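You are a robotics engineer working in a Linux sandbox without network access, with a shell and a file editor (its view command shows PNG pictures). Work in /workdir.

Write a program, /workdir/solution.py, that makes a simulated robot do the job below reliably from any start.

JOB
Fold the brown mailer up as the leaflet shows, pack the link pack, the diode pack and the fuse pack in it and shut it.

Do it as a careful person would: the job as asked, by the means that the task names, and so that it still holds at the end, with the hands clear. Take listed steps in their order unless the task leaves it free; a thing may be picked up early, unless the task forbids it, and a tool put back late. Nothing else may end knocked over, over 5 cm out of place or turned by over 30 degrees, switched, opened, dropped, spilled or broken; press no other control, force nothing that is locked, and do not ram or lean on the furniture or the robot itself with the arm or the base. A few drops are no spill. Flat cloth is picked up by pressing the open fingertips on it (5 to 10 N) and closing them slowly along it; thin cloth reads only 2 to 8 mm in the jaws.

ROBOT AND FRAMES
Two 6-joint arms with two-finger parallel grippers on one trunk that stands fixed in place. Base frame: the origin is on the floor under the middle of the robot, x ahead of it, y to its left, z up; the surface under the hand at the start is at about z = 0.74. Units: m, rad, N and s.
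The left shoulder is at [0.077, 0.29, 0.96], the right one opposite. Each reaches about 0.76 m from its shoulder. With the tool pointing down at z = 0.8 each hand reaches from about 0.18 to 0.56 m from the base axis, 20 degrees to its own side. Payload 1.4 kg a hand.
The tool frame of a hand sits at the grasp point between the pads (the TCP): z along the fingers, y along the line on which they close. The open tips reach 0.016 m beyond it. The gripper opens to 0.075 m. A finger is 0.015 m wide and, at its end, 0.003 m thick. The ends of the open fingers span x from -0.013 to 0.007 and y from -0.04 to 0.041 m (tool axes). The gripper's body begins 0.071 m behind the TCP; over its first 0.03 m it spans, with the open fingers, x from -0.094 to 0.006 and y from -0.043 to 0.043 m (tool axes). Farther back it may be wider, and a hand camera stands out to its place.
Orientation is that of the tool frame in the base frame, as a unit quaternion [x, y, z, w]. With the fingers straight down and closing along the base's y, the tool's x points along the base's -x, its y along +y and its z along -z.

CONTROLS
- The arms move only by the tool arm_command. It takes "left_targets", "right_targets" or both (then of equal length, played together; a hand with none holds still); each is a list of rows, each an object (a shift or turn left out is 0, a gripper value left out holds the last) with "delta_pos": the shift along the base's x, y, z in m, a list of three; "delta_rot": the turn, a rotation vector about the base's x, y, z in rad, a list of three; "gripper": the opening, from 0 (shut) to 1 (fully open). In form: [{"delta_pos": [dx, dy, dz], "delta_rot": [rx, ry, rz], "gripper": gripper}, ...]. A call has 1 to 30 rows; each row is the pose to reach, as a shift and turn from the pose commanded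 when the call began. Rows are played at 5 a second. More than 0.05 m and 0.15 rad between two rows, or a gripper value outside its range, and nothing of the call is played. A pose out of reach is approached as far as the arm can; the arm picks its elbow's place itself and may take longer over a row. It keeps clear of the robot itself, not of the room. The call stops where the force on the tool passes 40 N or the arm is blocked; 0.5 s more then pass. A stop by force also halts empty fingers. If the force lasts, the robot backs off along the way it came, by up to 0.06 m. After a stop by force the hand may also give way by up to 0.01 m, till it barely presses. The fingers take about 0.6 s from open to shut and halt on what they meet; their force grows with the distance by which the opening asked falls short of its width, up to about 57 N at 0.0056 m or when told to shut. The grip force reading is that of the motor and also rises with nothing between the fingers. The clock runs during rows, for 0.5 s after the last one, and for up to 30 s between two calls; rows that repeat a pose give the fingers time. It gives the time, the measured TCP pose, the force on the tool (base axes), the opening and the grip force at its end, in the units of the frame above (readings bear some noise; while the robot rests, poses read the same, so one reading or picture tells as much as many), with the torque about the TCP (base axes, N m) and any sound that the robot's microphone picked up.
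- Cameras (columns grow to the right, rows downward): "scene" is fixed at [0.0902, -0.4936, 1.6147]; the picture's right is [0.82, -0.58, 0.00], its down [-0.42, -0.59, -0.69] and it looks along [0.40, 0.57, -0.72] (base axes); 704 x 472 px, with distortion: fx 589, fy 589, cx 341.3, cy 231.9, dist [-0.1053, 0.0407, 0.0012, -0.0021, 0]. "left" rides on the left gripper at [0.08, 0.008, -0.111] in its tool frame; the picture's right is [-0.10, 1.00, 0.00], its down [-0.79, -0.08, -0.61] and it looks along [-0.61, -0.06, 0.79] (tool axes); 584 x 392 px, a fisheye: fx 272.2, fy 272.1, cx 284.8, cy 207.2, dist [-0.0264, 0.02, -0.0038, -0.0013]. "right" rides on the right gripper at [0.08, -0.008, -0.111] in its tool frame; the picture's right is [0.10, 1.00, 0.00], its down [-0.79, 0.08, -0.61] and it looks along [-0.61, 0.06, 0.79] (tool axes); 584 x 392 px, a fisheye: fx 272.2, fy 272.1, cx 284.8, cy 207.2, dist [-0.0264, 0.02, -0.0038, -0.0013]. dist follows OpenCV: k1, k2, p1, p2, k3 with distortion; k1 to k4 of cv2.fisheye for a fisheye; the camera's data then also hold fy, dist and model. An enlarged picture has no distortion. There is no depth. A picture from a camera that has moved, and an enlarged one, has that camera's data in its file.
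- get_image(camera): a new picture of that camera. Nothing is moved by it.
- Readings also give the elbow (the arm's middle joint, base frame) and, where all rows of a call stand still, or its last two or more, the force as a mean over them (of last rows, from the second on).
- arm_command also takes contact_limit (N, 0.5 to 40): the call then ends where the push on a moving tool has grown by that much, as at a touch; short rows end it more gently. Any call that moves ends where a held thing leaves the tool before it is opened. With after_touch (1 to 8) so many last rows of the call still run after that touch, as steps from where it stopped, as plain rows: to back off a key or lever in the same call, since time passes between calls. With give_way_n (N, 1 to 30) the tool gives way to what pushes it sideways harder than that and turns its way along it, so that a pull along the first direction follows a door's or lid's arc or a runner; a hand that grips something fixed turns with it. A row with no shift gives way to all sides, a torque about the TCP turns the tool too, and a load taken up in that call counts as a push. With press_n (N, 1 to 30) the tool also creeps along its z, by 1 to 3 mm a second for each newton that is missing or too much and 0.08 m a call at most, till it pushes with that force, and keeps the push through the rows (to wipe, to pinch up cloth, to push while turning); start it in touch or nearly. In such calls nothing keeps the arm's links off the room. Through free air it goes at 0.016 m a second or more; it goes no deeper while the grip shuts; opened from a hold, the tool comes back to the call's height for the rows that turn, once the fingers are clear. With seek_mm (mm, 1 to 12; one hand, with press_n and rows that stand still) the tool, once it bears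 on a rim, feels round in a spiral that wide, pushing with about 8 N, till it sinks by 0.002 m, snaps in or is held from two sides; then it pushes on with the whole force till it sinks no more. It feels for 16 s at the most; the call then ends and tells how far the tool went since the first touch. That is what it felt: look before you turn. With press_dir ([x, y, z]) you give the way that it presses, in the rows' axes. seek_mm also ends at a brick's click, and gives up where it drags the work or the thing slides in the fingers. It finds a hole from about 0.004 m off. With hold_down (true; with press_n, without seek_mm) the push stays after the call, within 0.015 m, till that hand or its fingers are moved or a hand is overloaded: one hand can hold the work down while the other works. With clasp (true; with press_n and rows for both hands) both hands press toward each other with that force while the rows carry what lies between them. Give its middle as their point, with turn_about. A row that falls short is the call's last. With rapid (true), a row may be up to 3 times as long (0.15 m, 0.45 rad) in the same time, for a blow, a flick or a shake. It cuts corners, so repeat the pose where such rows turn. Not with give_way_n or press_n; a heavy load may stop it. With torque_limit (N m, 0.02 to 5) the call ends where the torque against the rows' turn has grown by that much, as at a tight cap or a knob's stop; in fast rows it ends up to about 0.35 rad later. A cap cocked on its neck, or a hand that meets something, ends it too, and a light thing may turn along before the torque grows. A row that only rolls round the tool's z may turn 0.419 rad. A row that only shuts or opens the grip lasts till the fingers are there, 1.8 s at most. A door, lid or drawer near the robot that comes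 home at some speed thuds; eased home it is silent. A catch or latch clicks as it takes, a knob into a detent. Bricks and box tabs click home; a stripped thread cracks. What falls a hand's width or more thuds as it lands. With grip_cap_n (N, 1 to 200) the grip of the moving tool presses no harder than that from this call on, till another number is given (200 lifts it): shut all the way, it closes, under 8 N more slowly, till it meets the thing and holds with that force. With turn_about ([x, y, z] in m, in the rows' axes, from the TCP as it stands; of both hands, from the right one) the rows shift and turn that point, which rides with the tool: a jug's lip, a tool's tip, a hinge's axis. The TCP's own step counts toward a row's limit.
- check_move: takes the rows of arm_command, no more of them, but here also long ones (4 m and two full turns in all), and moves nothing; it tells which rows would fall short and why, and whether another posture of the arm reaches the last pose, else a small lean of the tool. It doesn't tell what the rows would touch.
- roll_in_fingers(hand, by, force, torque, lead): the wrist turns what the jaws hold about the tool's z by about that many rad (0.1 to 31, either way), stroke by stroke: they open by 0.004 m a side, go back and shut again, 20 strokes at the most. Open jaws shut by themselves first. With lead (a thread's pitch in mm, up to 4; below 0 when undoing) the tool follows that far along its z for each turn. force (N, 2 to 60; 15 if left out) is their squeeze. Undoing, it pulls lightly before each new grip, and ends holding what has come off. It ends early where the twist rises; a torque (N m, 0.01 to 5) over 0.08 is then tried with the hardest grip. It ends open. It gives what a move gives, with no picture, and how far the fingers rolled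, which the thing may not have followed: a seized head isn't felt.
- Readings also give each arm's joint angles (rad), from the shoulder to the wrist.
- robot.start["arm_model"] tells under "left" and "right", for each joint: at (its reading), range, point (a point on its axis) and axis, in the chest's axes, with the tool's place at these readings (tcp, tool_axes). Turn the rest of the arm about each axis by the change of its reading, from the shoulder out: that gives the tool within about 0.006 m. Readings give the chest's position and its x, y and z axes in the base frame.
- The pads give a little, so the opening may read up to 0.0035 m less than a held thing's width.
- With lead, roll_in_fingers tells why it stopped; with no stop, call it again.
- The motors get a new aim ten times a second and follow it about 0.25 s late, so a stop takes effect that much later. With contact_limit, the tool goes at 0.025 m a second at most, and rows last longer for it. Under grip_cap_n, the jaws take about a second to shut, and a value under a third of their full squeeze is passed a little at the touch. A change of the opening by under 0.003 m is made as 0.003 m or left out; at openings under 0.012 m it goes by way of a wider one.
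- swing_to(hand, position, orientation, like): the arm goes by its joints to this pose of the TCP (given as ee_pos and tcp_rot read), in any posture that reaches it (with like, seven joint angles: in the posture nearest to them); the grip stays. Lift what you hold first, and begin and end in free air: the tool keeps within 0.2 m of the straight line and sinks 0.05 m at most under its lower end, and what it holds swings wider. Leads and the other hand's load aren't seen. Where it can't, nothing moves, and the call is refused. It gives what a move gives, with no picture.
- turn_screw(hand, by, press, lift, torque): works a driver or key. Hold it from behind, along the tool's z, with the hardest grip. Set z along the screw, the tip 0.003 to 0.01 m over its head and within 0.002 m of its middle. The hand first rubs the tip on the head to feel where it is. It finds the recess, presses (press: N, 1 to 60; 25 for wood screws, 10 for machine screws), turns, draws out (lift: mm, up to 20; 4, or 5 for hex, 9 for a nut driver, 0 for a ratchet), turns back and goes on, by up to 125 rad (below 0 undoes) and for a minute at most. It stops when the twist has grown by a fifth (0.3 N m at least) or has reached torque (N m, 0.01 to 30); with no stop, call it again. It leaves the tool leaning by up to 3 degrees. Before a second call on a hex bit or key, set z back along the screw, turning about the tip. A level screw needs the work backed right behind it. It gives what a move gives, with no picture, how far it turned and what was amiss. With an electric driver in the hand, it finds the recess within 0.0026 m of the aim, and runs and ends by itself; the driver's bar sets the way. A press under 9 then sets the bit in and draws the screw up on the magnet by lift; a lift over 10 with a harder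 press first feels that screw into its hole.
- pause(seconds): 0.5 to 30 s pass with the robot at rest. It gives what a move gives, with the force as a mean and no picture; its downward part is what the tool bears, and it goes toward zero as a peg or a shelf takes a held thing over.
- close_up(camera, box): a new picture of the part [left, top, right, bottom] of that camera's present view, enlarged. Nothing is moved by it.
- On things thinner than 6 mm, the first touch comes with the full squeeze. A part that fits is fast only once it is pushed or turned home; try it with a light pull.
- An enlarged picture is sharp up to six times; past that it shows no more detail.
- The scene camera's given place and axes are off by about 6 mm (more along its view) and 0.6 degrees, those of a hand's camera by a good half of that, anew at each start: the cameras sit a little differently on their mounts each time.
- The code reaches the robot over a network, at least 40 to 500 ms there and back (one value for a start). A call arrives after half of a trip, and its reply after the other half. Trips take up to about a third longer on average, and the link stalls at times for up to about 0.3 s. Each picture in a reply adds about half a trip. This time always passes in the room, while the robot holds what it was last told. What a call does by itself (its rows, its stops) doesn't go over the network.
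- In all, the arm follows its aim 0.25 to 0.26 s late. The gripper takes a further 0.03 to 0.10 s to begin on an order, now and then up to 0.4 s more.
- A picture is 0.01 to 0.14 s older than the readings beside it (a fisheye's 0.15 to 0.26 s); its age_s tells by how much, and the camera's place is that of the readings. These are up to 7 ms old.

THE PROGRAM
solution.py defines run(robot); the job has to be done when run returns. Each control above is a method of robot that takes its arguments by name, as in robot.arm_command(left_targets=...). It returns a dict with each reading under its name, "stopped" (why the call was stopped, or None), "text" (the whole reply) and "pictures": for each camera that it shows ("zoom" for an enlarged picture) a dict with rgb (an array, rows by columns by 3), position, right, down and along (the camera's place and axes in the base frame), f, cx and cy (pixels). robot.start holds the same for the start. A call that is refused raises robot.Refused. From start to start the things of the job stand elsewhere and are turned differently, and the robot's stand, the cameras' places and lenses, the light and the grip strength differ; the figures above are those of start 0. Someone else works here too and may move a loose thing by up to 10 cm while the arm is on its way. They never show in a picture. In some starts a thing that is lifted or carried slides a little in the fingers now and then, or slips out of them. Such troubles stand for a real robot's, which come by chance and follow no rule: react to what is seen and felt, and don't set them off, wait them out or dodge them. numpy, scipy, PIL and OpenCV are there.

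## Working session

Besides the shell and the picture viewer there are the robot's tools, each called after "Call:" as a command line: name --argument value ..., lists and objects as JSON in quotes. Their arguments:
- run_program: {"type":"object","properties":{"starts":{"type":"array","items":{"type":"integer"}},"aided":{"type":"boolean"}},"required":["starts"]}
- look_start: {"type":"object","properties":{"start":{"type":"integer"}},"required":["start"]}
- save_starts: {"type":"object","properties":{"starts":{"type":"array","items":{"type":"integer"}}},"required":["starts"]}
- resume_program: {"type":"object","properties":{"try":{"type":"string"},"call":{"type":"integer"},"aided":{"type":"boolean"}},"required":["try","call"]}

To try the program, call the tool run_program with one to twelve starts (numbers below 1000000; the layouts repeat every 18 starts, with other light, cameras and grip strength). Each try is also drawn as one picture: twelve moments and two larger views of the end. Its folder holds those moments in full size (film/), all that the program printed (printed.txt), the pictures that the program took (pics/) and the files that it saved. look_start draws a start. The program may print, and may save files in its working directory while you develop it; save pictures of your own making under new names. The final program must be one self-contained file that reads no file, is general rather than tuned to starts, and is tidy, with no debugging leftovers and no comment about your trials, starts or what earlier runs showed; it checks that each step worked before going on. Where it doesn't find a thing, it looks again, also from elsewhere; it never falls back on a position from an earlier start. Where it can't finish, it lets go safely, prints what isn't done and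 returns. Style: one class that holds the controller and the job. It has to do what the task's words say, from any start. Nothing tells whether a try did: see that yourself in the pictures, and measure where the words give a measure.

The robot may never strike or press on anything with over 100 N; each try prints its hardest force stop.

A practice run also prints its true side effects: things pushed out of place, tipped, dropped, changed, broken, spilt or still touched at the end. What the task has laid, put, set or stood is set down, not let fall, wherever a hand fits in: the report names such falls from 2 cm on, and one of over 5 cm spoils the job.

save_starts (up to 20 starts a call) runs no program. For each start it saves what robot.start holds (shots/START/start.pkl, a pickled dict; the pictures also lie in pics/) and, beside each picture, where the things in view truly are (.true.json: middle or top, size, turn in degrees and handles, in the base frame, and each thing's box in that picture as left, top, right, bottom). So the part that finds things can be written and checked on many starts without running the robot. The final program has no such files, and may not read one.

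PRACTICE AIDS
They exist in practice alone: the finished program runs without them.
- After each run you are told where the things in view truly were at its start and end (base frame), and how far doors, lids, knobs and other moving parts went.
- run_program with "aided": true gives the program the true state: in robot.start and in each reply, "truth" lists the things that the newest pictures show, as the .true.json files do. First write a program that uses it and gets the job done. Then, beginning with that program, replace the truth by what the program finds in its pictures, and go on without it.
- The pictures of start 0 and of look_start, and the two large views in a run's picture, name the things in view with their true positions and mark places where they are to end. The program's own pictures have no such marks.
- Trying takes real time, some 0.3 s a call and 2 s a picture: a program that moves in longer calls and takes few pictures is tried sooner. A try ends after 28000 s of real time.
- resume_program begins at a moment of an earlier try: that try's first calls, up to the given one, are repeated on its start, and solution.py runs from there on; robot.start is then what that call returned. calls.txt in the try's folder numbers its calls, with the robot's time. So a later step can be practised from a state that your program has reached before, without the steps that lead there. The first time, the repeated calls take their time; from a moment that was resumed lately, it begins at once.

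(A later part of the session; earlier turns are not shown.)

View /workdir/pics/m.png

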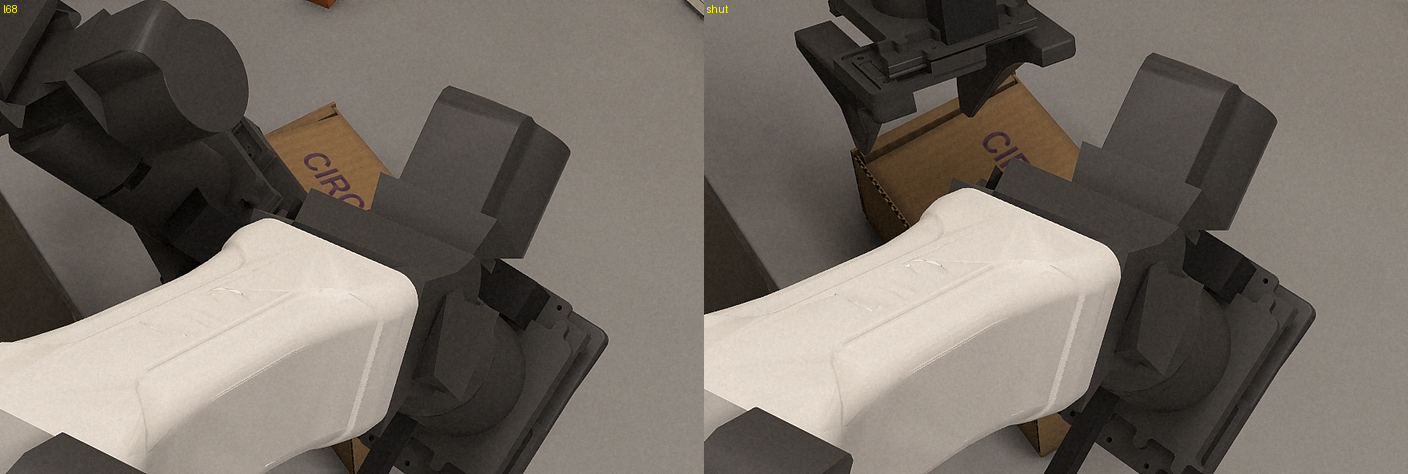

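```bash
cd /workdir; cp dev/chain.py dev/chain_ok.py; cat dev/flat.py; cat dev/cal0.py; cat dev/cal_4.py; grep -l "get_image\|s.pic" dev/e*.py; for r in runs/0*; do n=$(ls $r/*.pkl 2>/dev/null | wc -l); [ $n -gt 8 ] && echo $r $n; done
```

```text
import sys,glob; sys.path.insert(0,'/workdir/dev')
from lib import *
from rect import load
from scipy.ndimage import map_coordinates
half=[(-121.5,0),(-121.5,100),(-119,100),(-117.5,126),(-103,152.5),(-64,152.5),(-59.5,148),(-57.5,150),(-57.5,168.3),(-54,168.3),(-54,175),(-51,237.5),(51,237.5),(54,175),(54,168.3),(57.5,168.3),(57.5,150),(59.5,148),(64,152.5),(103,152.5),(117.5,126),(119,100),(121.5,100),(122,92),(123,92),(124,100),(130,115),(145,131),(168,147),(204,147),(223,92),(230.5,92),(230.5,87.5),(268.5,87.5),(278.5,84.8),(285.8,77.5),(288.5,67.5),(288.5,0)]
OUT=np.array(half+[(x,-y) for x,y in half[::-1][1:-1]])/1000
def samples(poly,step=.006):
    P=[];N=[]
    for a,b in zip(poly,np.roll(poly,-1,0)):
        L=np.linalg.norm(b-a)
        if L<.012: continue
        n=max(1,int((L-.006)/step)); d=(b-a)/L
        for t in (np.arange(n)+.5)/n*(L-.006)+.003:
            P.append(a+d*t);N.append([-d[1],d[0]])
    return np.array(P),np.array(N)
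SP,SN=samples(OUT); k=~((SP[:,0]<-.12)&(np.abs(SP[:,1])<.014)); SP=np.c_[SP[k],np.full(k.sum(),.003)];SN=np.c_[SN[k],np.zeros(k.sum())]
def perturb(C,x): return C@pose(x[:3],rv(x[3:]))
def fit(p,B,C0,dbg=None):
    im=cv2.GaussianBlur(p['rgb'].astype(np.float32),(0,0),.7)
    lum=im.mean(2); br=(im[...,0]-im[...,2])
    lb=cv2.GaussianBlur(lum,(0,0),4); 
    dark=cv2.dilate((cv2.morphologyEx((lum<.42*np.percentile(lum,75)).astype(np.uint8),cv2.MORPH_OPEN,np.ones((4,4)))),np.ones((7,7)))
    sc=np.percentile(br,90)
    C=C0.copy(); W=ap(B,SP); W2=ap(B,SP+.001*SN)
    for rng in [36,30,24,16,10,6,4,3,3]:
        uv=project(p,W,C); tang=project(p,ap(B,SP+.001*np.cross([0,0,1],SN)),C)-uv; n=np.c_[tang[:,1],-tang[:,0]]; n/=np.linalg.norm(n,axis=1,keepdims=True)
        n*=np.sign(((project(p,W2,C)-uv)*n).sum(1))[:,None]
        t=np.arange(-rng-2,rng+2.01,.5); Q=uv[:,None]+t[None,:,None]*n[:,None]
        v=map_coordinates(br,[Q[...,1],Q[...,0]],order=1,cval=np.nan); dk=map_coordinates(dark,[Q[...,1],Q[...,0]],order=0,cval=1)
        g=v[:,:-4]-v[:,4:]; g[(dk[:,:-4]>0)|(dk[:,4:]>0)]=0; g=np.nan_to_num(g); tt=t[2:-2]
        j=np.argmax(g*np.exp(-.5*(tt/rng)**2),1); i=np.arange(len(j)); ok=(g[i,j]>.18*sc)&(j>0)&(j<len(tt)-1)
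        j=np.clip(j,1,len(tt)-2); a,b,c=g[i,j-1],g[i,j],g[i,j+1]; d=tt[j]+.25*np.clip((a-c)/np.minimum(a-2*b+c,-1e-6),-2,2)
        tgt=uv+d[:,None]*n
        for it in range(4):
            u0=project(p,W,C); r=((tgt-u0)*n).sum(1); J=np.stack([((project(p,W,perturb(C,1e-5*e))-u0)*n).sum(1)/1e-5 for e in np.eye(6)],1)
            w=ok/(1+(r/(rng/5))**2); pr=np.r_[[1/.01**2]*3,[1/.08**2]*3]*(rng/2)**2
            X=inv(C0)@C; x0=np.r_[X[:3,3],log(X[:3,:3])]
            H=J.T@(w[:,None]*J)+np.diag(pr); C=perturb(C,np.linalg.solve(H,J.T@(w*r)-pr*x0))
    good=ok&(np.abs(r)<1.5)
    if dbg is not None:
        o=p['rgb'].copy()
        for u,gd in zip(project(p,W,C),good): cv2.circle(o,(int(round(u[0])),int(round(u[1]))),1,(0,255,0) if gd else (255,0,0),-1)
        Image.fromarray(o).save(dbg)
    return C,dict(n=good.sum(),rms=r[good].std(),idx=np.where(good)[0],tgt=tgt[good],nrm=n[good],cov=np.linalg.inv(H))
if __name__=='__main__':
  for run in sys.argv[1:]:
    res=[]
    for f in sorted(glob.glob(f'runs/{run}/[lr][ei]*[0-9].pkl')):
        p=load(f); m=[t for t in p['truth'] if t['name']=='brown mailer'][0]; B=pose([*m['centre'][:2],.74],rz(m['yaw']+90)); h='left' if 'left' in f else 'right'
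        C0=campose(p); C,info=fit(p,B,C0,'/tmp/'+f.split('/')[-1][:-4]+'.png')
        T=pose(p['read'][h+'_ee_pos'],Rot.from_quat(p['read'][h+'_tcp_rot']).as_matrix()); Tt=C@inv(C0)@T
        print(f[-11:-4],info['n'],round(info['rms'],2),'tcp',np.round(1000*(Tt-T)[:3,3],1),'rot',np.round(log(C[:3,:3]@C0[:3,:3].T)/D,1))
        res.append(dict(h=h,p={k:v for k,v in p.items() if k!='rgb'},B=B,C=C,C0=C0,T=T,**info))
    pickle.dump(res,open(f'runs/{run}/fits.pkl','wb'))
import sys; exec(open('/workdir/dev/lib.py').read()); exec(open('/workdir/dev/core.py').read())
from scipy.optimize import least_squares
for run in sys.argv[1:]:
    R=pickle.load(open(f'runs/{run}/fits.pkl','rb'))
    for r in R:
        h=r['h']; r['q']=np.delete(r['p']['read'][h+'_joint angles'],2); r['qc'],_=ik(h,r['p']['cmd'][h],r['q']); r['M']=inv(r['T'])@r['C0']
        r['q1']=r['q']+FLEX*grav(*fk(h,r['q'],True))-LASH*np.tanh((r['qc']-r['q'])/.004)
        r['W']=np.linalg.cholesky(np.linalg.inv(r['cov']*1+np.diag([.0004**2]*3+[.0015**2]*3))).T
    def err(x):
        o=[]
        for r in R:
            y=x[:12] if r['h']=='left' else x[12:24]
            X=inv(r['C'])@r['B']@inv(pose([x[24],x[25],0],rv([0,0,x[26]])))@inv(r['B'])@fk(r['h'],r['q1']+y[:6])@r['M']@pose(y[6:9],rv(y[9:12])); o.append(r['W']@np.r_[X[:3,3],log(X[:3,:3])])
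        return np.concatenate(o)
    sig=np.r_[[.05]*6,[.004]*3,[.007]*3,[.05]*6,[.004]*3,[.007]*3,[.0005,.0005,.006]]
    sol=least_squares(lambda x:np.r_[err(x),x/sig],np.zeros(27),x_scale=sig,loss='soft_l1',f_scale=2); x=sol.x
    print(run,sol.cost); print(np.round(x[:12],4).tolist()); print(np.round(x[12:24],4).tolist()); print(x[24:])
def begin(robot):
    s=Core(robot)
    s.B=s.boxpose()@pose([-.0022,.0014,0],rv([0,0,.0129]))
    s.off={'left':np.array([-0.0091,0.0033,-0.016,0.0196,0.0032,-0.0947]),'right':np.array([0.0321,-0.006,-0.009,-0.0191,0.0542,-0.0242])}
    return s
dev/e1.py
dev/e10.py
dev/e17.py
dev/e18.py
dev/e2.py
dev/e29.py
dev/e3.py
dev/e4.py
dev/e5.py
dev/e6.py
dev/e7.py
dev/e8.py
dev/e9.py
runs/003_start10 17
runs/005_start0 34
runs/005_start4 34
runs/008_start0 12
```

```bash
cd /workdir; ls; ls dev; wc -l dev/*.py
```

```text
__pycache__
dev
geo.py
pics
runs
shots
solution.py
start0
an1.py
an2.py
b.sh
cal0.py
cal_0.py
cal_4.py
chain.py
chain_ok.py
core.py
dry.py
e1.py
e10.py
e11.py
e12.py
e13.py
e14.py
e15.py
e16.py
e17.py
e18.py
e19.py
e2.py
e20.py
e21.py
e22.py
e23.py
e24.py
e25.py
e26.py
e27.py
e28.py
e29.py
e3.py
e30.py
e31.py
e32.py
e4.py
e5.py
e6.py
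e7.py
e8.py
e9.py
flat.py
lay.py
lib.py
mont.py
p.sh
plan.py
r.py
rect.py
shape.py
st.py
steps.py
    24 dev/an1.py
    34 dev/an2.py
    17 dev/cal0.py
     5 dev/cal_0.py
     5 dev/cal_4.py
   226 dev/chain.py
   226 dev/chain_ok.py
    91 dev/core.py
   146 dev/dry.py
    22 dev/e1.py
    17 dev/e10.py
    28 dev/e11.py
    23 dev/e12.py
    14 dev/e13.py
    18 dev/e14.py
     8 dev/e15.py
     5 dev/e16.py
     9 dev/e17.py
    45 dev/e18.py
    41 dev/e19.py
    20 dev/e2.py
    52 dev/e20.py
    18 dev/e21.py
     8 dev/e22.py
     4 dev/e23.py
     8 dev/e24.py
    15 dev/e25.py
    13 dev/e26.py
     7 dev/e27.py
     7 dev/e28.py
    10 dev/e29.py
    28 dev/e3.py
     8 dev/e30.py
     5 dev/e31.py
     2 dev/e32.py
    13 dev/e4.py
    21 dev/e5.py
    14 dev/e6.py
    28 dev/e7.py
    25 dev/e8.py
    22 dev/e9.py
    54 dev/flat.py
    22 dev/lay.py
   139 dev/lib.py
    10 dev/mont.py
    47 dev/plan.py
    10 dev/r.py
    27 dev/rect.py
    26 dev/shape.py
     8 dev/st.py
   182 dev/steps.py
  1857 total
```

```bash
cd /workdir; cat dev/lib.py; cat dev/core.py; cat dev/shape.py; cat dev/cal_0.py; cat dev/b.sh; cat dev/r.py
```

```text
import pickle, time, re
import numpy as np, cv2
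from PIL import Image
from scipy.spatial.transform import Rotation as Rot
np.set_printoptions(precision=4, suppress=True, linewidth=200)
D = np.pi / 180
def rv(v): return Rot.from_rotvec(v).as_matrix()
def rx(a): return rv([a * D, 0, 0])
def ry(a): return rv([0, a * D, 0])
def rz(a): return rv([0, 0, a * D])
def log(R): return Rot.from_matrix(R).as_rotvec()
DOWN = np.diag([-1., 1, -1])
def pose(p, R=np.eye(3)):
    T = np.eye(4); T[:3, :3] = R; T[:3, 3] = p; return T
def inv(T): return pose(-T[:3, :3].T @ T[:3, 3], T[:3, :3].T)
def ap(T, P): return np.asarray(P, float) @ T[:3, :3].T + T[:3, 3]
def blend(A, B, s):
    return pose(A[:3, 3] + s * (B[:3, 3] - A[:3, 3]), rv(s * log(B[:3, :3] @ A[:3, :3].T)) @ A[:3, :3])
HANDS = ('left', 'right')
Q0 = np.array([0, 0, np.pi / 2, np.pi / 2, np.pi / 2, 0])
LO = np.array([-2.583, -1.5359, .0349, -1.5359, .0349, -2.0595]); HI = np.array([3.019, 2.0595, 3.0543, 1.5359, 3.1067, 2.0595])
def chain(h):
    s = 1 if h == 'left' else -1
    P = np.array([[.06, 0, -.0409], [.08, 0, 0], [.08, 0, .264], [.325, 0, .324], [.3645, 0, .25], [.325, 0, .2146], [.281, 0, .0837]]) + [0, .3 * s, .96]
    A = np.array([[0, 0, -s], [0, 1, 0], [0, 1, 0], [0, 1, 0], [s, 0, 0], [0, 0, s]], float)
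    return P, A
def rod(a, t):
    K = np.array([[0, -a[2], a[1]], [a[2], 0, -a[0]], [-a[1], a[0], 0]])
    return np.eye(3) + np.sin(t) * K + (1 - np.cos(t)) * K @ K
def fk(h, q, full=False):
    P, A = chain(h); R = DOWN.copy()
    for i in range(6):
        M = rod(A[i], q[i] - Q0[i])
        P[i + 1:] = (P[i + 1:] - P[i]) @ M.T + P[i]; A[i + 1:] = A[i + 1:] @ M.T; R = M @ R
    T = pose(P[6], R)
    return (T, P, A) if full else T
def jac(P, A): return np.vstack([np.cross(A, P[6] - P[:6]).T, A.T])
def ik(h, T, q=None):
    s = 1 if h == 'left' else -1
    w = ap(T, [-.044, 0, -.1663]) - [.06, .3 * s, .96]; az = np.arctan2(w[1], w[0])
    M = rod([0, 0, 1], -az) @ T[:3, :3] @ DOWN; phi = np.arctan2(M[0, 2], M[2, 2])
    r, z = np.hypot(w[0], w[1]) + .074 * np.sin(phi) - .02, w[2] + .074 * np.cos(phi); a, b = .264, np.hypot(.245, .06)
    c = (r * r + z * z - a * a - b * b) / (2 * a * b); e = np.arccos(np.clip(c, -1, 1))
    q2 = np.arctan2(r, z) - np.arctan2(b * np.sin(e), a + b * np.cos(e)); q3 = e + np.arctan2(.06, .245)
    q = np.array([-s * az, q2, q3, phi - q2 - q3 + np.pi, np.pi / 2 - s * np.arcsin(np.clip(M[1, 2], -1, 1)), s * np.arctan2(M[1, 0], M[1, 1])])
    return np.clip(q, LO, HI), max((LO - q).max(), (q - HI).max(), c - 1)
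def campose(p): return pose(p['position'], Rot.from_matrix(np.array([p['right'], p['down'], p['along']]).T).as_matrix())
def project(p, P, C=None):
    C = campose(p) if C is None else C
    X = ap(inv(C), P); x = X[..., :2] / X[..., 2:]
    m = p.get('model'); r2 = (x ** 2).sum(-1, keepdims=True)
    if m == 'fisheye':
        k = p['dist']; rho = np.linalg.norm(X[..., :2], axis=-1, keepdims=True) + 1e-12; t = np.arctan2(rho, X[..., 2:])
        x = X[..., :2] / rho * t * (1 + k[0] * t ** 2 + k[1] * t ** 4 + k[2] * t ** 6 + k[3] * t ** 8)
    elif m == 'radial':
        k1, k2, p1, p2, k3 = p['dist']; a, b = x[..., :1], x[..., 1:]
        x = x * (1 + k1 * r2 + k2 * r2 ** 2 + k3 * r2 ** 3) + np.concatenate([2 * p1 * a * b + p2 * (r2 + 2 * a * a), p1 * (r2 + 2 * b * b) + 2 * p2 * a * b], -1)
    return x * [p['f'], p.get('fy', p['f'])] + [p['cx'], p['cy']]
class Base:
    def __init__(s, robot):
        s.robot = robot; s.r = robot.start; s.T = {}; s.n = 0; s.log = []; s.truth = {}
        s.take(robot.start)
        s.cmd = {h: s.T[h].copy() for h in HANDS}
        s.grip = {h: min(1, s.r[h + '_grip_width'] / .075) for h in HANDS}
    def take(s, r):
        if 'left_ee_pos' in r:
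            s.r = r
            for h in HANDS: s.T[h] = pose(r[h + '_ee_pos'], Rot.from_quat(r[h + '_tcp_rot']).as_matrix())
        for t in r.get('truth', []): s.truth[t['name'].replace('brown mailer ', '')] = t
        s.seen = [t['name'].replace('brown mailer ', '') for t in r.get('truth', [])]
        s.last = r
        return r
    def note(s, tag=''):
        s.log.append(dict(tag=tag, cmd={h: s.cmd[h].copy() for h in HANDS}, read={k: v for k, v in s.r.items() if k not in ('pictures', 'truth', 'text', 'arm_model')}, truth=dict(s.truth), seen=list(s.seen)))
    def save(s): pickle.dump(s.log, open('log.pkl', 'wb'))
    def q(s, h): return np.delete(s.r[h + '_joint angles'], 2)
    def swing(s, h, T):
        q, e = ik(h, T)
        r = s.take(s.robot.swing_to(hand=h, position=T[:3, 3].tolist(), orientation=Rot.from_matrix(T[:3, :3]).as_quat().tolist(), like=np.insert(q, 2, 0).tolist()))
        s.cmd[h] = T.copy(); return r
    def go(s, left=None, right=None, step=.03, turn=.12, hold=0, **kw):
        """keys: list of pose or (pose, grip); both lists the same length"""
        keys = {h: k for h, k in zip(HANDS, (left, right)) if k is not None}
        keys = {h: (k if isinstance(k, list) else [k]) for h, k in keys.items()}
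        keys = {h: [x if isinstance(x, tuple) else (x, None) for x in k] for h, k in keys.items()}
        rows = {h: [] for h in keys}; cur = {h: s.cmd[h] for h in keys}
        for i in range(len(next(iter(keys.values())))):
            n = 1
            for h in keys:
                B = keys[h][i][0]
                n = max(n, int(np.ceil(np.linalg.norm(B[:3, 3] - cur[h][:3, 3]) / step)), int(np.ceil(np.linalg.norm(log(B[:3, :3] @ cur[h][:3, :3].T)) / turn)))
            for h in keys:
                B, g = keys[h][i]
                rows[h] += [(blend(cur[h], B, (j + 1) / n), g) for j in range(n)]; cur[h] = B
        for h in keys: rows[h] += [rows[h][-1]] * hold
        N = len(next(iter(rows.values()))); a = 0; again = 0
        while a < N:
            args = {}; old = dict(s.cmd)
            for h in rows:
                C = s.cmd[h]; L = []; prev = C
                for i, (T, g) in enumerate(rows[h][a:a + 30]):
                    u = max(np.linalg.norm(T[:3, 3] - prev[:3, 3]) / .0495, np.linalg.norm(log(T[:3, :3] @ prev[:3, :3].T)) / .1495)
                    if u > 1: T = blend(prev, T, 1 / u); rows[h][a + i] = (T, g)
                    prev = T
                    row = dict(delta_pos=(T[:3, 3] - C[:3, 3]).tolist(), delta_rot=log(T[:3, :3] @ C[:3, :3].T).tolist())
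                    if g is not None: row['gripper'] = float(g); s.grip[h] = g
                    L.append(row)
                args[h + '_targets'] = L
            r = s.take(s.robot.arm_command(**args, **kw))
            for h in rows: s.cmd[h] = rows[h][a:a + 30][-1][0]
            if any('out of reach' in k for k in r): r['stopped'] = 'SHORT ' + str([v for k, v in r.items() if 'out of reach' in k])
            if r['stopped']:
                print('STOPPED', r['stopped'][:70])
                for h in HANDS: s.cmd[h] = s.T[h].copy()
                if 'left the tool' not in r['stopped'] or again > 3: break
                a += int(re.search(r'row (\d+)', r['stopped'])[1]) - 1; again += 1
                for h in HANDS: rows[h] = rows.get(h, [(old[h], None)] * N); rows[h] = rows[h][:a] + [rows[h][a]] + rows[h][a:]
                N += 1
            else: a += 30
        return r
    def pic(s, cam, name=None, box=None):
        r = s.take(s.robot.close_up(camera=cam, box=[int(b) for b in box]) if box is not None else s.robot.get_image(camera=cam))
        p = r['pictures']['zoom' if box is not None else cam]
        if name:
            Image.fromarray(p['rgb']).save(name + '.png')
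            pickle.dump(dict(p, read={k: v for k, v in s.r.items() if k not in ('pictures', 'truth')}, truth=r.get('truth'), cmd=s.cmd), open(name + '.pkl', 'wb'))
        return p
    def zoom(s, P, half, name=None):
        sc = s.scene
        c = project(sc, np.array(P)); w = half * sc['f'] / np.linalg.norm(np.array(P) - sc['position'])
        return s.pic('scene', name, [max(0, c[0] - w * 1.45), max(0, c[1] - w), min(703, c[0] + w * 1.45), min(471, c[1] + w)])
    def show(s, tag='', hands=HANDS):
        for h in hands:
            E = s.T[h][:3, 3] - s.cmd[h][:3, 3]
            print(f"{tag} t={s.r['t']} {h[0]} p={s.T[h][:3,3]} err={np.round(E*1000,1)} rerr={np.round(log(s.T[h][:3,:3]@s.cmd[h][:3,:3].T)/D,1)} F={s.r[h+'_contact_force']} w={s.r[h+'_grip_width']}")
    def angles(s, tag=''):
        print(tag, {''.join(w[0] for w in n.split()) if ' ' in n else n: t['now'] for n, t in s.truth.items() if 'now' in t and n in s.seen}, [s.truth['brown mailer'][k] for k in ('centre', 'yaw', 'tilt')])
    def boxpose(s):
        m = s.truth['brown mailer']; return pose([m['centre'][0], m['centre'][1], .74], rz(m['yaw'] + 90))
DEAD = np.array([.006, .028, .015, .014, .015, .014]); BIAS = np.array([0, .004, .002, .001, 0, 0])
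LASH = np.array([.0033, .0012, 0, .002, .0014, .0008]); FLEX = np.array([0, .0009, .001, .008, .005, 0])
KP = np.array([80., 80, 80, 10, 10, 10])
TIP = np.array([.001, 0, .016])
def grav(T, P, A):
    m = [(1.2, (P[1] + P[2]) / 2, 2), (1.0, (P[2] + P[3]) / 2, 3), (.4, P[3], 3), (.4, P[4], 4), (.35, P[5], 5), (.5, ap(T, [-.044, 0, -.09]), 6)]
    return np.array([sum(-9.81 * w * (A[j, 0] * (c - P[j])[1] - A[j, 1] * (c - P[j])[0]) for w, c, n in m if n > j) for j in range(6)])
def hand(p, yaw=0, tx=0, ty=0, at=TIP):
    """tool pose with point `at` at p; fingers lean toward +X by tx and toward +Y by ty; camera towards 180+yaw"""
    R = rv(np.array([ty, -tx, 0]) * D) @ rz(yaw) @ DOWN
    return pose(np.array(p, float) - R @ at, R)
class Core(Base):
    def __init__(s, robot, state=None):
        Base.__init__(s, robot)
        s.off = {h: np.zeros(6) for h in HANDS}; s.qc = {h: s.q(h) for h in HANDS}
        s.aim = {h: s.T[h].copy() for h in HANDS}; s.qa = {h: s.q(h) for h in HANDS}; s.sg = {h: np.zeros(6) for h in HANDS}; s.push = {h: np.zeros(3) for h in HANDS}
        s.marks = {}
        if state: s.__dict__.update(state)
        else: s.scene = {k: v for k, v in robot.start['pictures']['scene'].items() if k != 'rgb'}
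    def take(s, r):
        if r is not s.robot.start: s.n += 1; open('text.txt', 'a').write(f'=== {s.n} {r.get("stopped")}\n' + r.get('text', '') + '\n')
        return Base.take(s, r)
    def snap(s):
        STATES[s.n] = pickle.dumps({k: v for k, v in s.__dict__.items() if k not in ('robot', 'last', 'log', 'r')} | {'r': {k: v for k, v in s.r.items() if k not in ('pictures', 'truth', 'text', 'arm_model')}})
    def mark(s, name=''): s.snap(); print('MARK', name, s.n)
    def qtrue(s, h):
        q = s.q(h); return q + s.off[h] + FLEX * grav(*fk(h, q, True)) - LASH * np.tanh((s.qc[h] - q) / .004)
    def true(s, h): return fk(h, s.qtrue(h))
    def tip(s, h, at=TIP): return ap(inv(s.B) @ s.true(h), at)
    def load(s, h):
        q = s.q(h); T, P, A = fk(h, q, True); e = s.qc[h] - q + BIAS
        tau = KP * np.sign(e) * np.maximum(0, np.abs(e) - DEAD); J = np.cross(A, ap(T, TIP) - P[:6])
        w = 1 / (KP * DEAD)
        return s.B[:3, :3].T @ np.linalg.lstsq(J * w[:, None], tau * w, rcond=None)[0]
    def jump(s, h, T):
        T = s.B @ T; q, e = ik(h, T); assert e < 1e-3, ('unreachable', h, q, e)
        s.qc[h] = q - s.off[h] - FLEX * grav(*fk(h, q, True)); s.swing(h, fk(h, s.qc[h]))
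        s.qa[h] = s.qtrue(h); s.aim[h] = fk(h, s.qa[h]); s.sg[h] = np.zeros(6); s.push[h] = np.zeros(3)
    def travel(s, left=None, right=None, hold=0, **kw): return s.move(left, right, step=.04, turn=.13, hold=hold, joint=True, **kw)
    def move(s, left=None, right=None, step=.012, turn=.08, hold=1, joint=False, **kw):
        keys = {h: k if isinstance(k, list) else [k] for h, k in zip(HANDS, (left, right)) if k is not None}
        keys = {h: [(tuple(x) + (None, None))[:3] if isinstance(x, tuple) else (x, None, None) for x in k] for h, k in keys.items()}
        rows = {h: [] for h in keys}; aims = {h: [] for h in keys}; s.twist = getattr(s, 'twist', {h: np.zeros(3) for h in HANDS})
        for i in range(len(next(iter(keys.values())))):
            goal = {h: s.B @ keys[h][i][0] for h in keys}
            n = max(max(int(np.ceil(np.linalg.norm(goal[h][:3, 3] - s.aim[h][:3, 3]) / step)), int(np.ceil(np.linalg.norm(log(goal[h][:3, :3] @ s.aim[h][:3, :3].T)) / turn)), 1) for h in keys)
            n = max([n] + [int(np.ceil(np.linalg.norm(s.B[:3, :3] @ np.array(keys[h][i][2], float)[:3] - s.push[h]) / 4)) for h in keys if keys[h][i][2] is not None])
            for h in keys:
                _, g, f = keys[h][i]; f, m = (s.push[h], s.twist[h]) if f is None else np.r_[f, 0, 0, 0][:6].reshape(2, 3) @ s.B[:3, :3].T
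                qa = s.qa[h]; qb, e = ik(h, goal[h]); assert e < 0, ('IK short', h, i, round(e, 4), qb, ap(inv(s.B) @ goal[h], TIP))
                for j in range(n):
                    u = (j + 1) / n
                    T = blend(pose(ap(s.aim[h], TIP), s.aim[h][:3, :3]), pose(ap(goal[h], TIP), goal[h][:3, :3]), u) @ pose(-TIP)
                    q, e = ik(h, T, s.qa[h])
                    if joint or e > 0: q, e = qa + u * (qb - qa), -1
                    F, P, A = fk(h, q, True)
                    assert e < 0, ('IK short', h, round(e, 4), q, ap(inv(s.B) @ T, TIP))
                    s.sg[h] = np.clip(s.sg[h] + (q - s.qa[h]) / .002, -1, 1); s.qa[h] = q
                    tau = np.cross(A, ap(F, TIP) - P[:6]) @ (s.push[h] + u * (f - s.push[h])) + A @ (s.twist[h] + u * (m - s.twist[h]))
                    qc = np.clip(q - s.off[h] - FLEX * grav(F, P, A) + (DEAD + LASH) * s.sg[h] - BIAS + tau / KP, LO + .01, HI - .01)
                    rows[h].append((fk(h, qc), g)); s.qc[h] = qc; aims[h].append((q, s.grip[h] if g is None else g))
                s.aim[h] = goal[h]; s.push[h] = f; s.twist[h] = m
        if type(s.robot).__name__ == 'Fake': s.robot.watch(s, aims)
        r = s.go(**rows, step=.049, turn=.149, hold=hold, **kw)
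        if r['stopped']:
            for h in HANDS: s.qc[h] = s.q(h); s.qa[h] = s.qtrue(h); s.aim[h] = s.true(h); s.push[h] = np.zeros(3); s.twist[h] = np.zeros(3)
        s.snap()
        if r['stopped'] and 'contact_limit' not in kw: s.tell('STOP'); raise SystemExit
        return r
    def tell(s, tag='', hands=HANDS, parts=None):
        s.snap(); out = f"#{s.n} {tag:8s}"
        for h in hands:
            out += f" {h[0]} tip={np.round(s.tip(h)*1000,1)} e={np.round((s.tip(h)-ap(inv(s.B)@s.aim[h],TIP))*1000,1)} F={np.round(s.load(h),1)} w={s.r[h+'_grip_width']*1000:.1f},{s.r[h+'_finger_force']}"
        m = s.truth.get('brown mailer')
        if m:
            X = inv(s.B) @ s.boxpose()
            out += f" box={np.round(X[:2,3]*1000).astype(int)},{log(X[:3,:3])[2]/D:.0f},t{m['tilt']}"
        out += ' ' + ' '.join(f"{''.join(w[0] for w in n.split()) if ' ' in n else n}={t['now']:.0f}" for n, t in s.truth.items() if 'now' in t and n in s.seen and abs(t['now']) > .5)
        print(' '.join(out.split()).replace('[ ', '['))
    def shot(s, name, p=(0, 0, .03), half=.11): return s.zoom(ap(s.B, p), half, name)
STATES = {}
def run(robot):
    try: main(robot)
    except SystemExit: pass
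    finally: pickle.dump(STATES, open('states.pkl', 'wb'))
def stiff(s, h):
    T, P, A = fk(h, s.qa[h], True); J = np.cross(A, ap(T, TIP) - P[:6]) @ s.B[:3, :3]
    return np.linalg.inv(J.T @ (J / KP[:, None]))
def err(s, h): return ap(inv(s.B) @ s.aim[h], TIP) - s.tip(h)
def need(s, h, gain=1.): return s.B[:3, :3].T @ s.push[h] + gain * s.stiff(h) @ s.err(h)
Core.stiff = stiff; Core.err = err; Core.need = need
def _m(p): return [(x, -y) for x, y in p[::-1]]
def _sym(p): return p + _m(p)
_ear = [(59.5, 100), (119, 100), (117.5, 126), (103, 152.5), (64, 152.5), (59.5, 148)]
_wing = [(123, 92), (223, 92), (204, 147), (168, 147), (145, 131), (130, 115), (124, 100)]
PANELS = {'floor': (None, None, None, _sym([(56.5, 103), (-56.5, 103)])),
          'fw': ('floor', (-56.5, 0), (0, 1), _sym([(-56.5, 100), (-121.5, 100)])),
          'bw': ('floor', (56.5, 0), (0, -1), _sym([(121.8, 100), (56.5, 100)])),
          'lid': ('bw', (121.8, 0), (0, -1), _sym([(230.5, 92), (121.8, 92)])),
          'tuck': ('lid', (230.5, 0), (0, -1), _sym([(288.5, 67.5), (285.8, 77.5), (278.5, 84.8), (268.5, 87.5), (230.5, 87.5)]))}
for _s, _k in ((1, 'l'), (-1, 'r')):
    _f = (lambda p: p) if _s > 0 else _m
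    PANELS[_k + 'fe'] = ('fw', (0, 100 * _s), (_s, 0), _f([(-x, y) for x, y in _ear[::-1]]))
    PANELS[_k + 'be'] = ('bw', (0, 100 * _s), (_s, 0), _f(_ear))
    PANELS[_k + 'ow'] = ('floor', (0, 103.2 * _s), (_s, 0), _f([(-57.5, 103.2), (57.5, 103.2), (57.5, 168.3), (-57.5, 168.3)]))
    PANELS[_k + 'wt'] = (_k + 'ow', (0, 168.3 * _s), (_s, 0), _f([(-54, 168.3), (54, 168.3), (54, 175), (-54, 175)]))
    PANELS[_k + 'iw'] = (_k + 'wt', (0, 175 * _s), (_s, 0), _f([(-54, 175), (54, 175), (51, 237.5), (-51, 237.5)]))
    PANELS[_k + 'lw'] = ('lid', (0, 92 * _s), (_s, 0), _f(_wing))
def frames(ang):
    F = {}
    for n, (par, piv, ax, poly) in PANELS.items():
        if par is None: F[n] = np.eye(4); continue
        c = np.array([piv[0], piv[1], 1.5]) / 1000; R = rod([*ax, 0], ang.get(n, 0) * D)
        F[n] = F[par] @ pose(c - R @ c, R)
    return F
def corners(n, z=1.5): return np.array([(x, y, z) for x, y in PANELS[n][3]]) / 1000
def on(ang, n, x, y, z=1.5): return ap(frames(ang)[n], np.array([x, y, z]) / 1000)
def begin(robot):
    s=Core(robot)
    s.B=s.boxpose()@pose([-.0029,-.0006,0])
    s.off={'left':np.array([-0.0112, -0.0121, 0.0047, 0.0009, -0.0279, -0.0542]),'right':np.array([-0.0047, -0.0032, -0.0054, 0.0194, 0.0073, -0.0238])}
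    return s
#!/bin/bash
cat /workdir/dev/lib.py "$@" > /workdir/solution.py; python3 -m py_compile /workdir/solution.py
#!/usr/bin/env python3
"""r.py RUN MARK files... : build a solution.py that resumes from a marked state"""
import sys,pickle,base64,zlib,glob
if sys.argv[2].isdigit(): f=glob.glob(f'/workdir/runs/{sys.argv[1]}*/states.pkl')[0]; raw=pickle.load(open(f,'rb'))[int(sys.argv[2])]
else: f=glob.glob(f'/workdir/runs/{sys.argv[1]}*/state_{sys.argv[2]}.pkl')[0]; raw=open(f,'rb').read()
st=pickle.loads(raw)
src=''.join(open('/workdir/dev/'+x).read() for x in ['lib.py','core.py','shape.py'])
src+=f"import base64,zlib\nSTATE=pickle.loads(zlib.decompress(base64.b64decode({base64.b64encode(zlib.compress(raw))!r})))\ndef begin(robot): return Core(robot,STATE)\n"
src+=''.join(open(x).read() for x in sys.argv[3:])
open('/workdir/solution.py','w').write(src); print('try',f.split('/')[-2],'call',st['n'])
```

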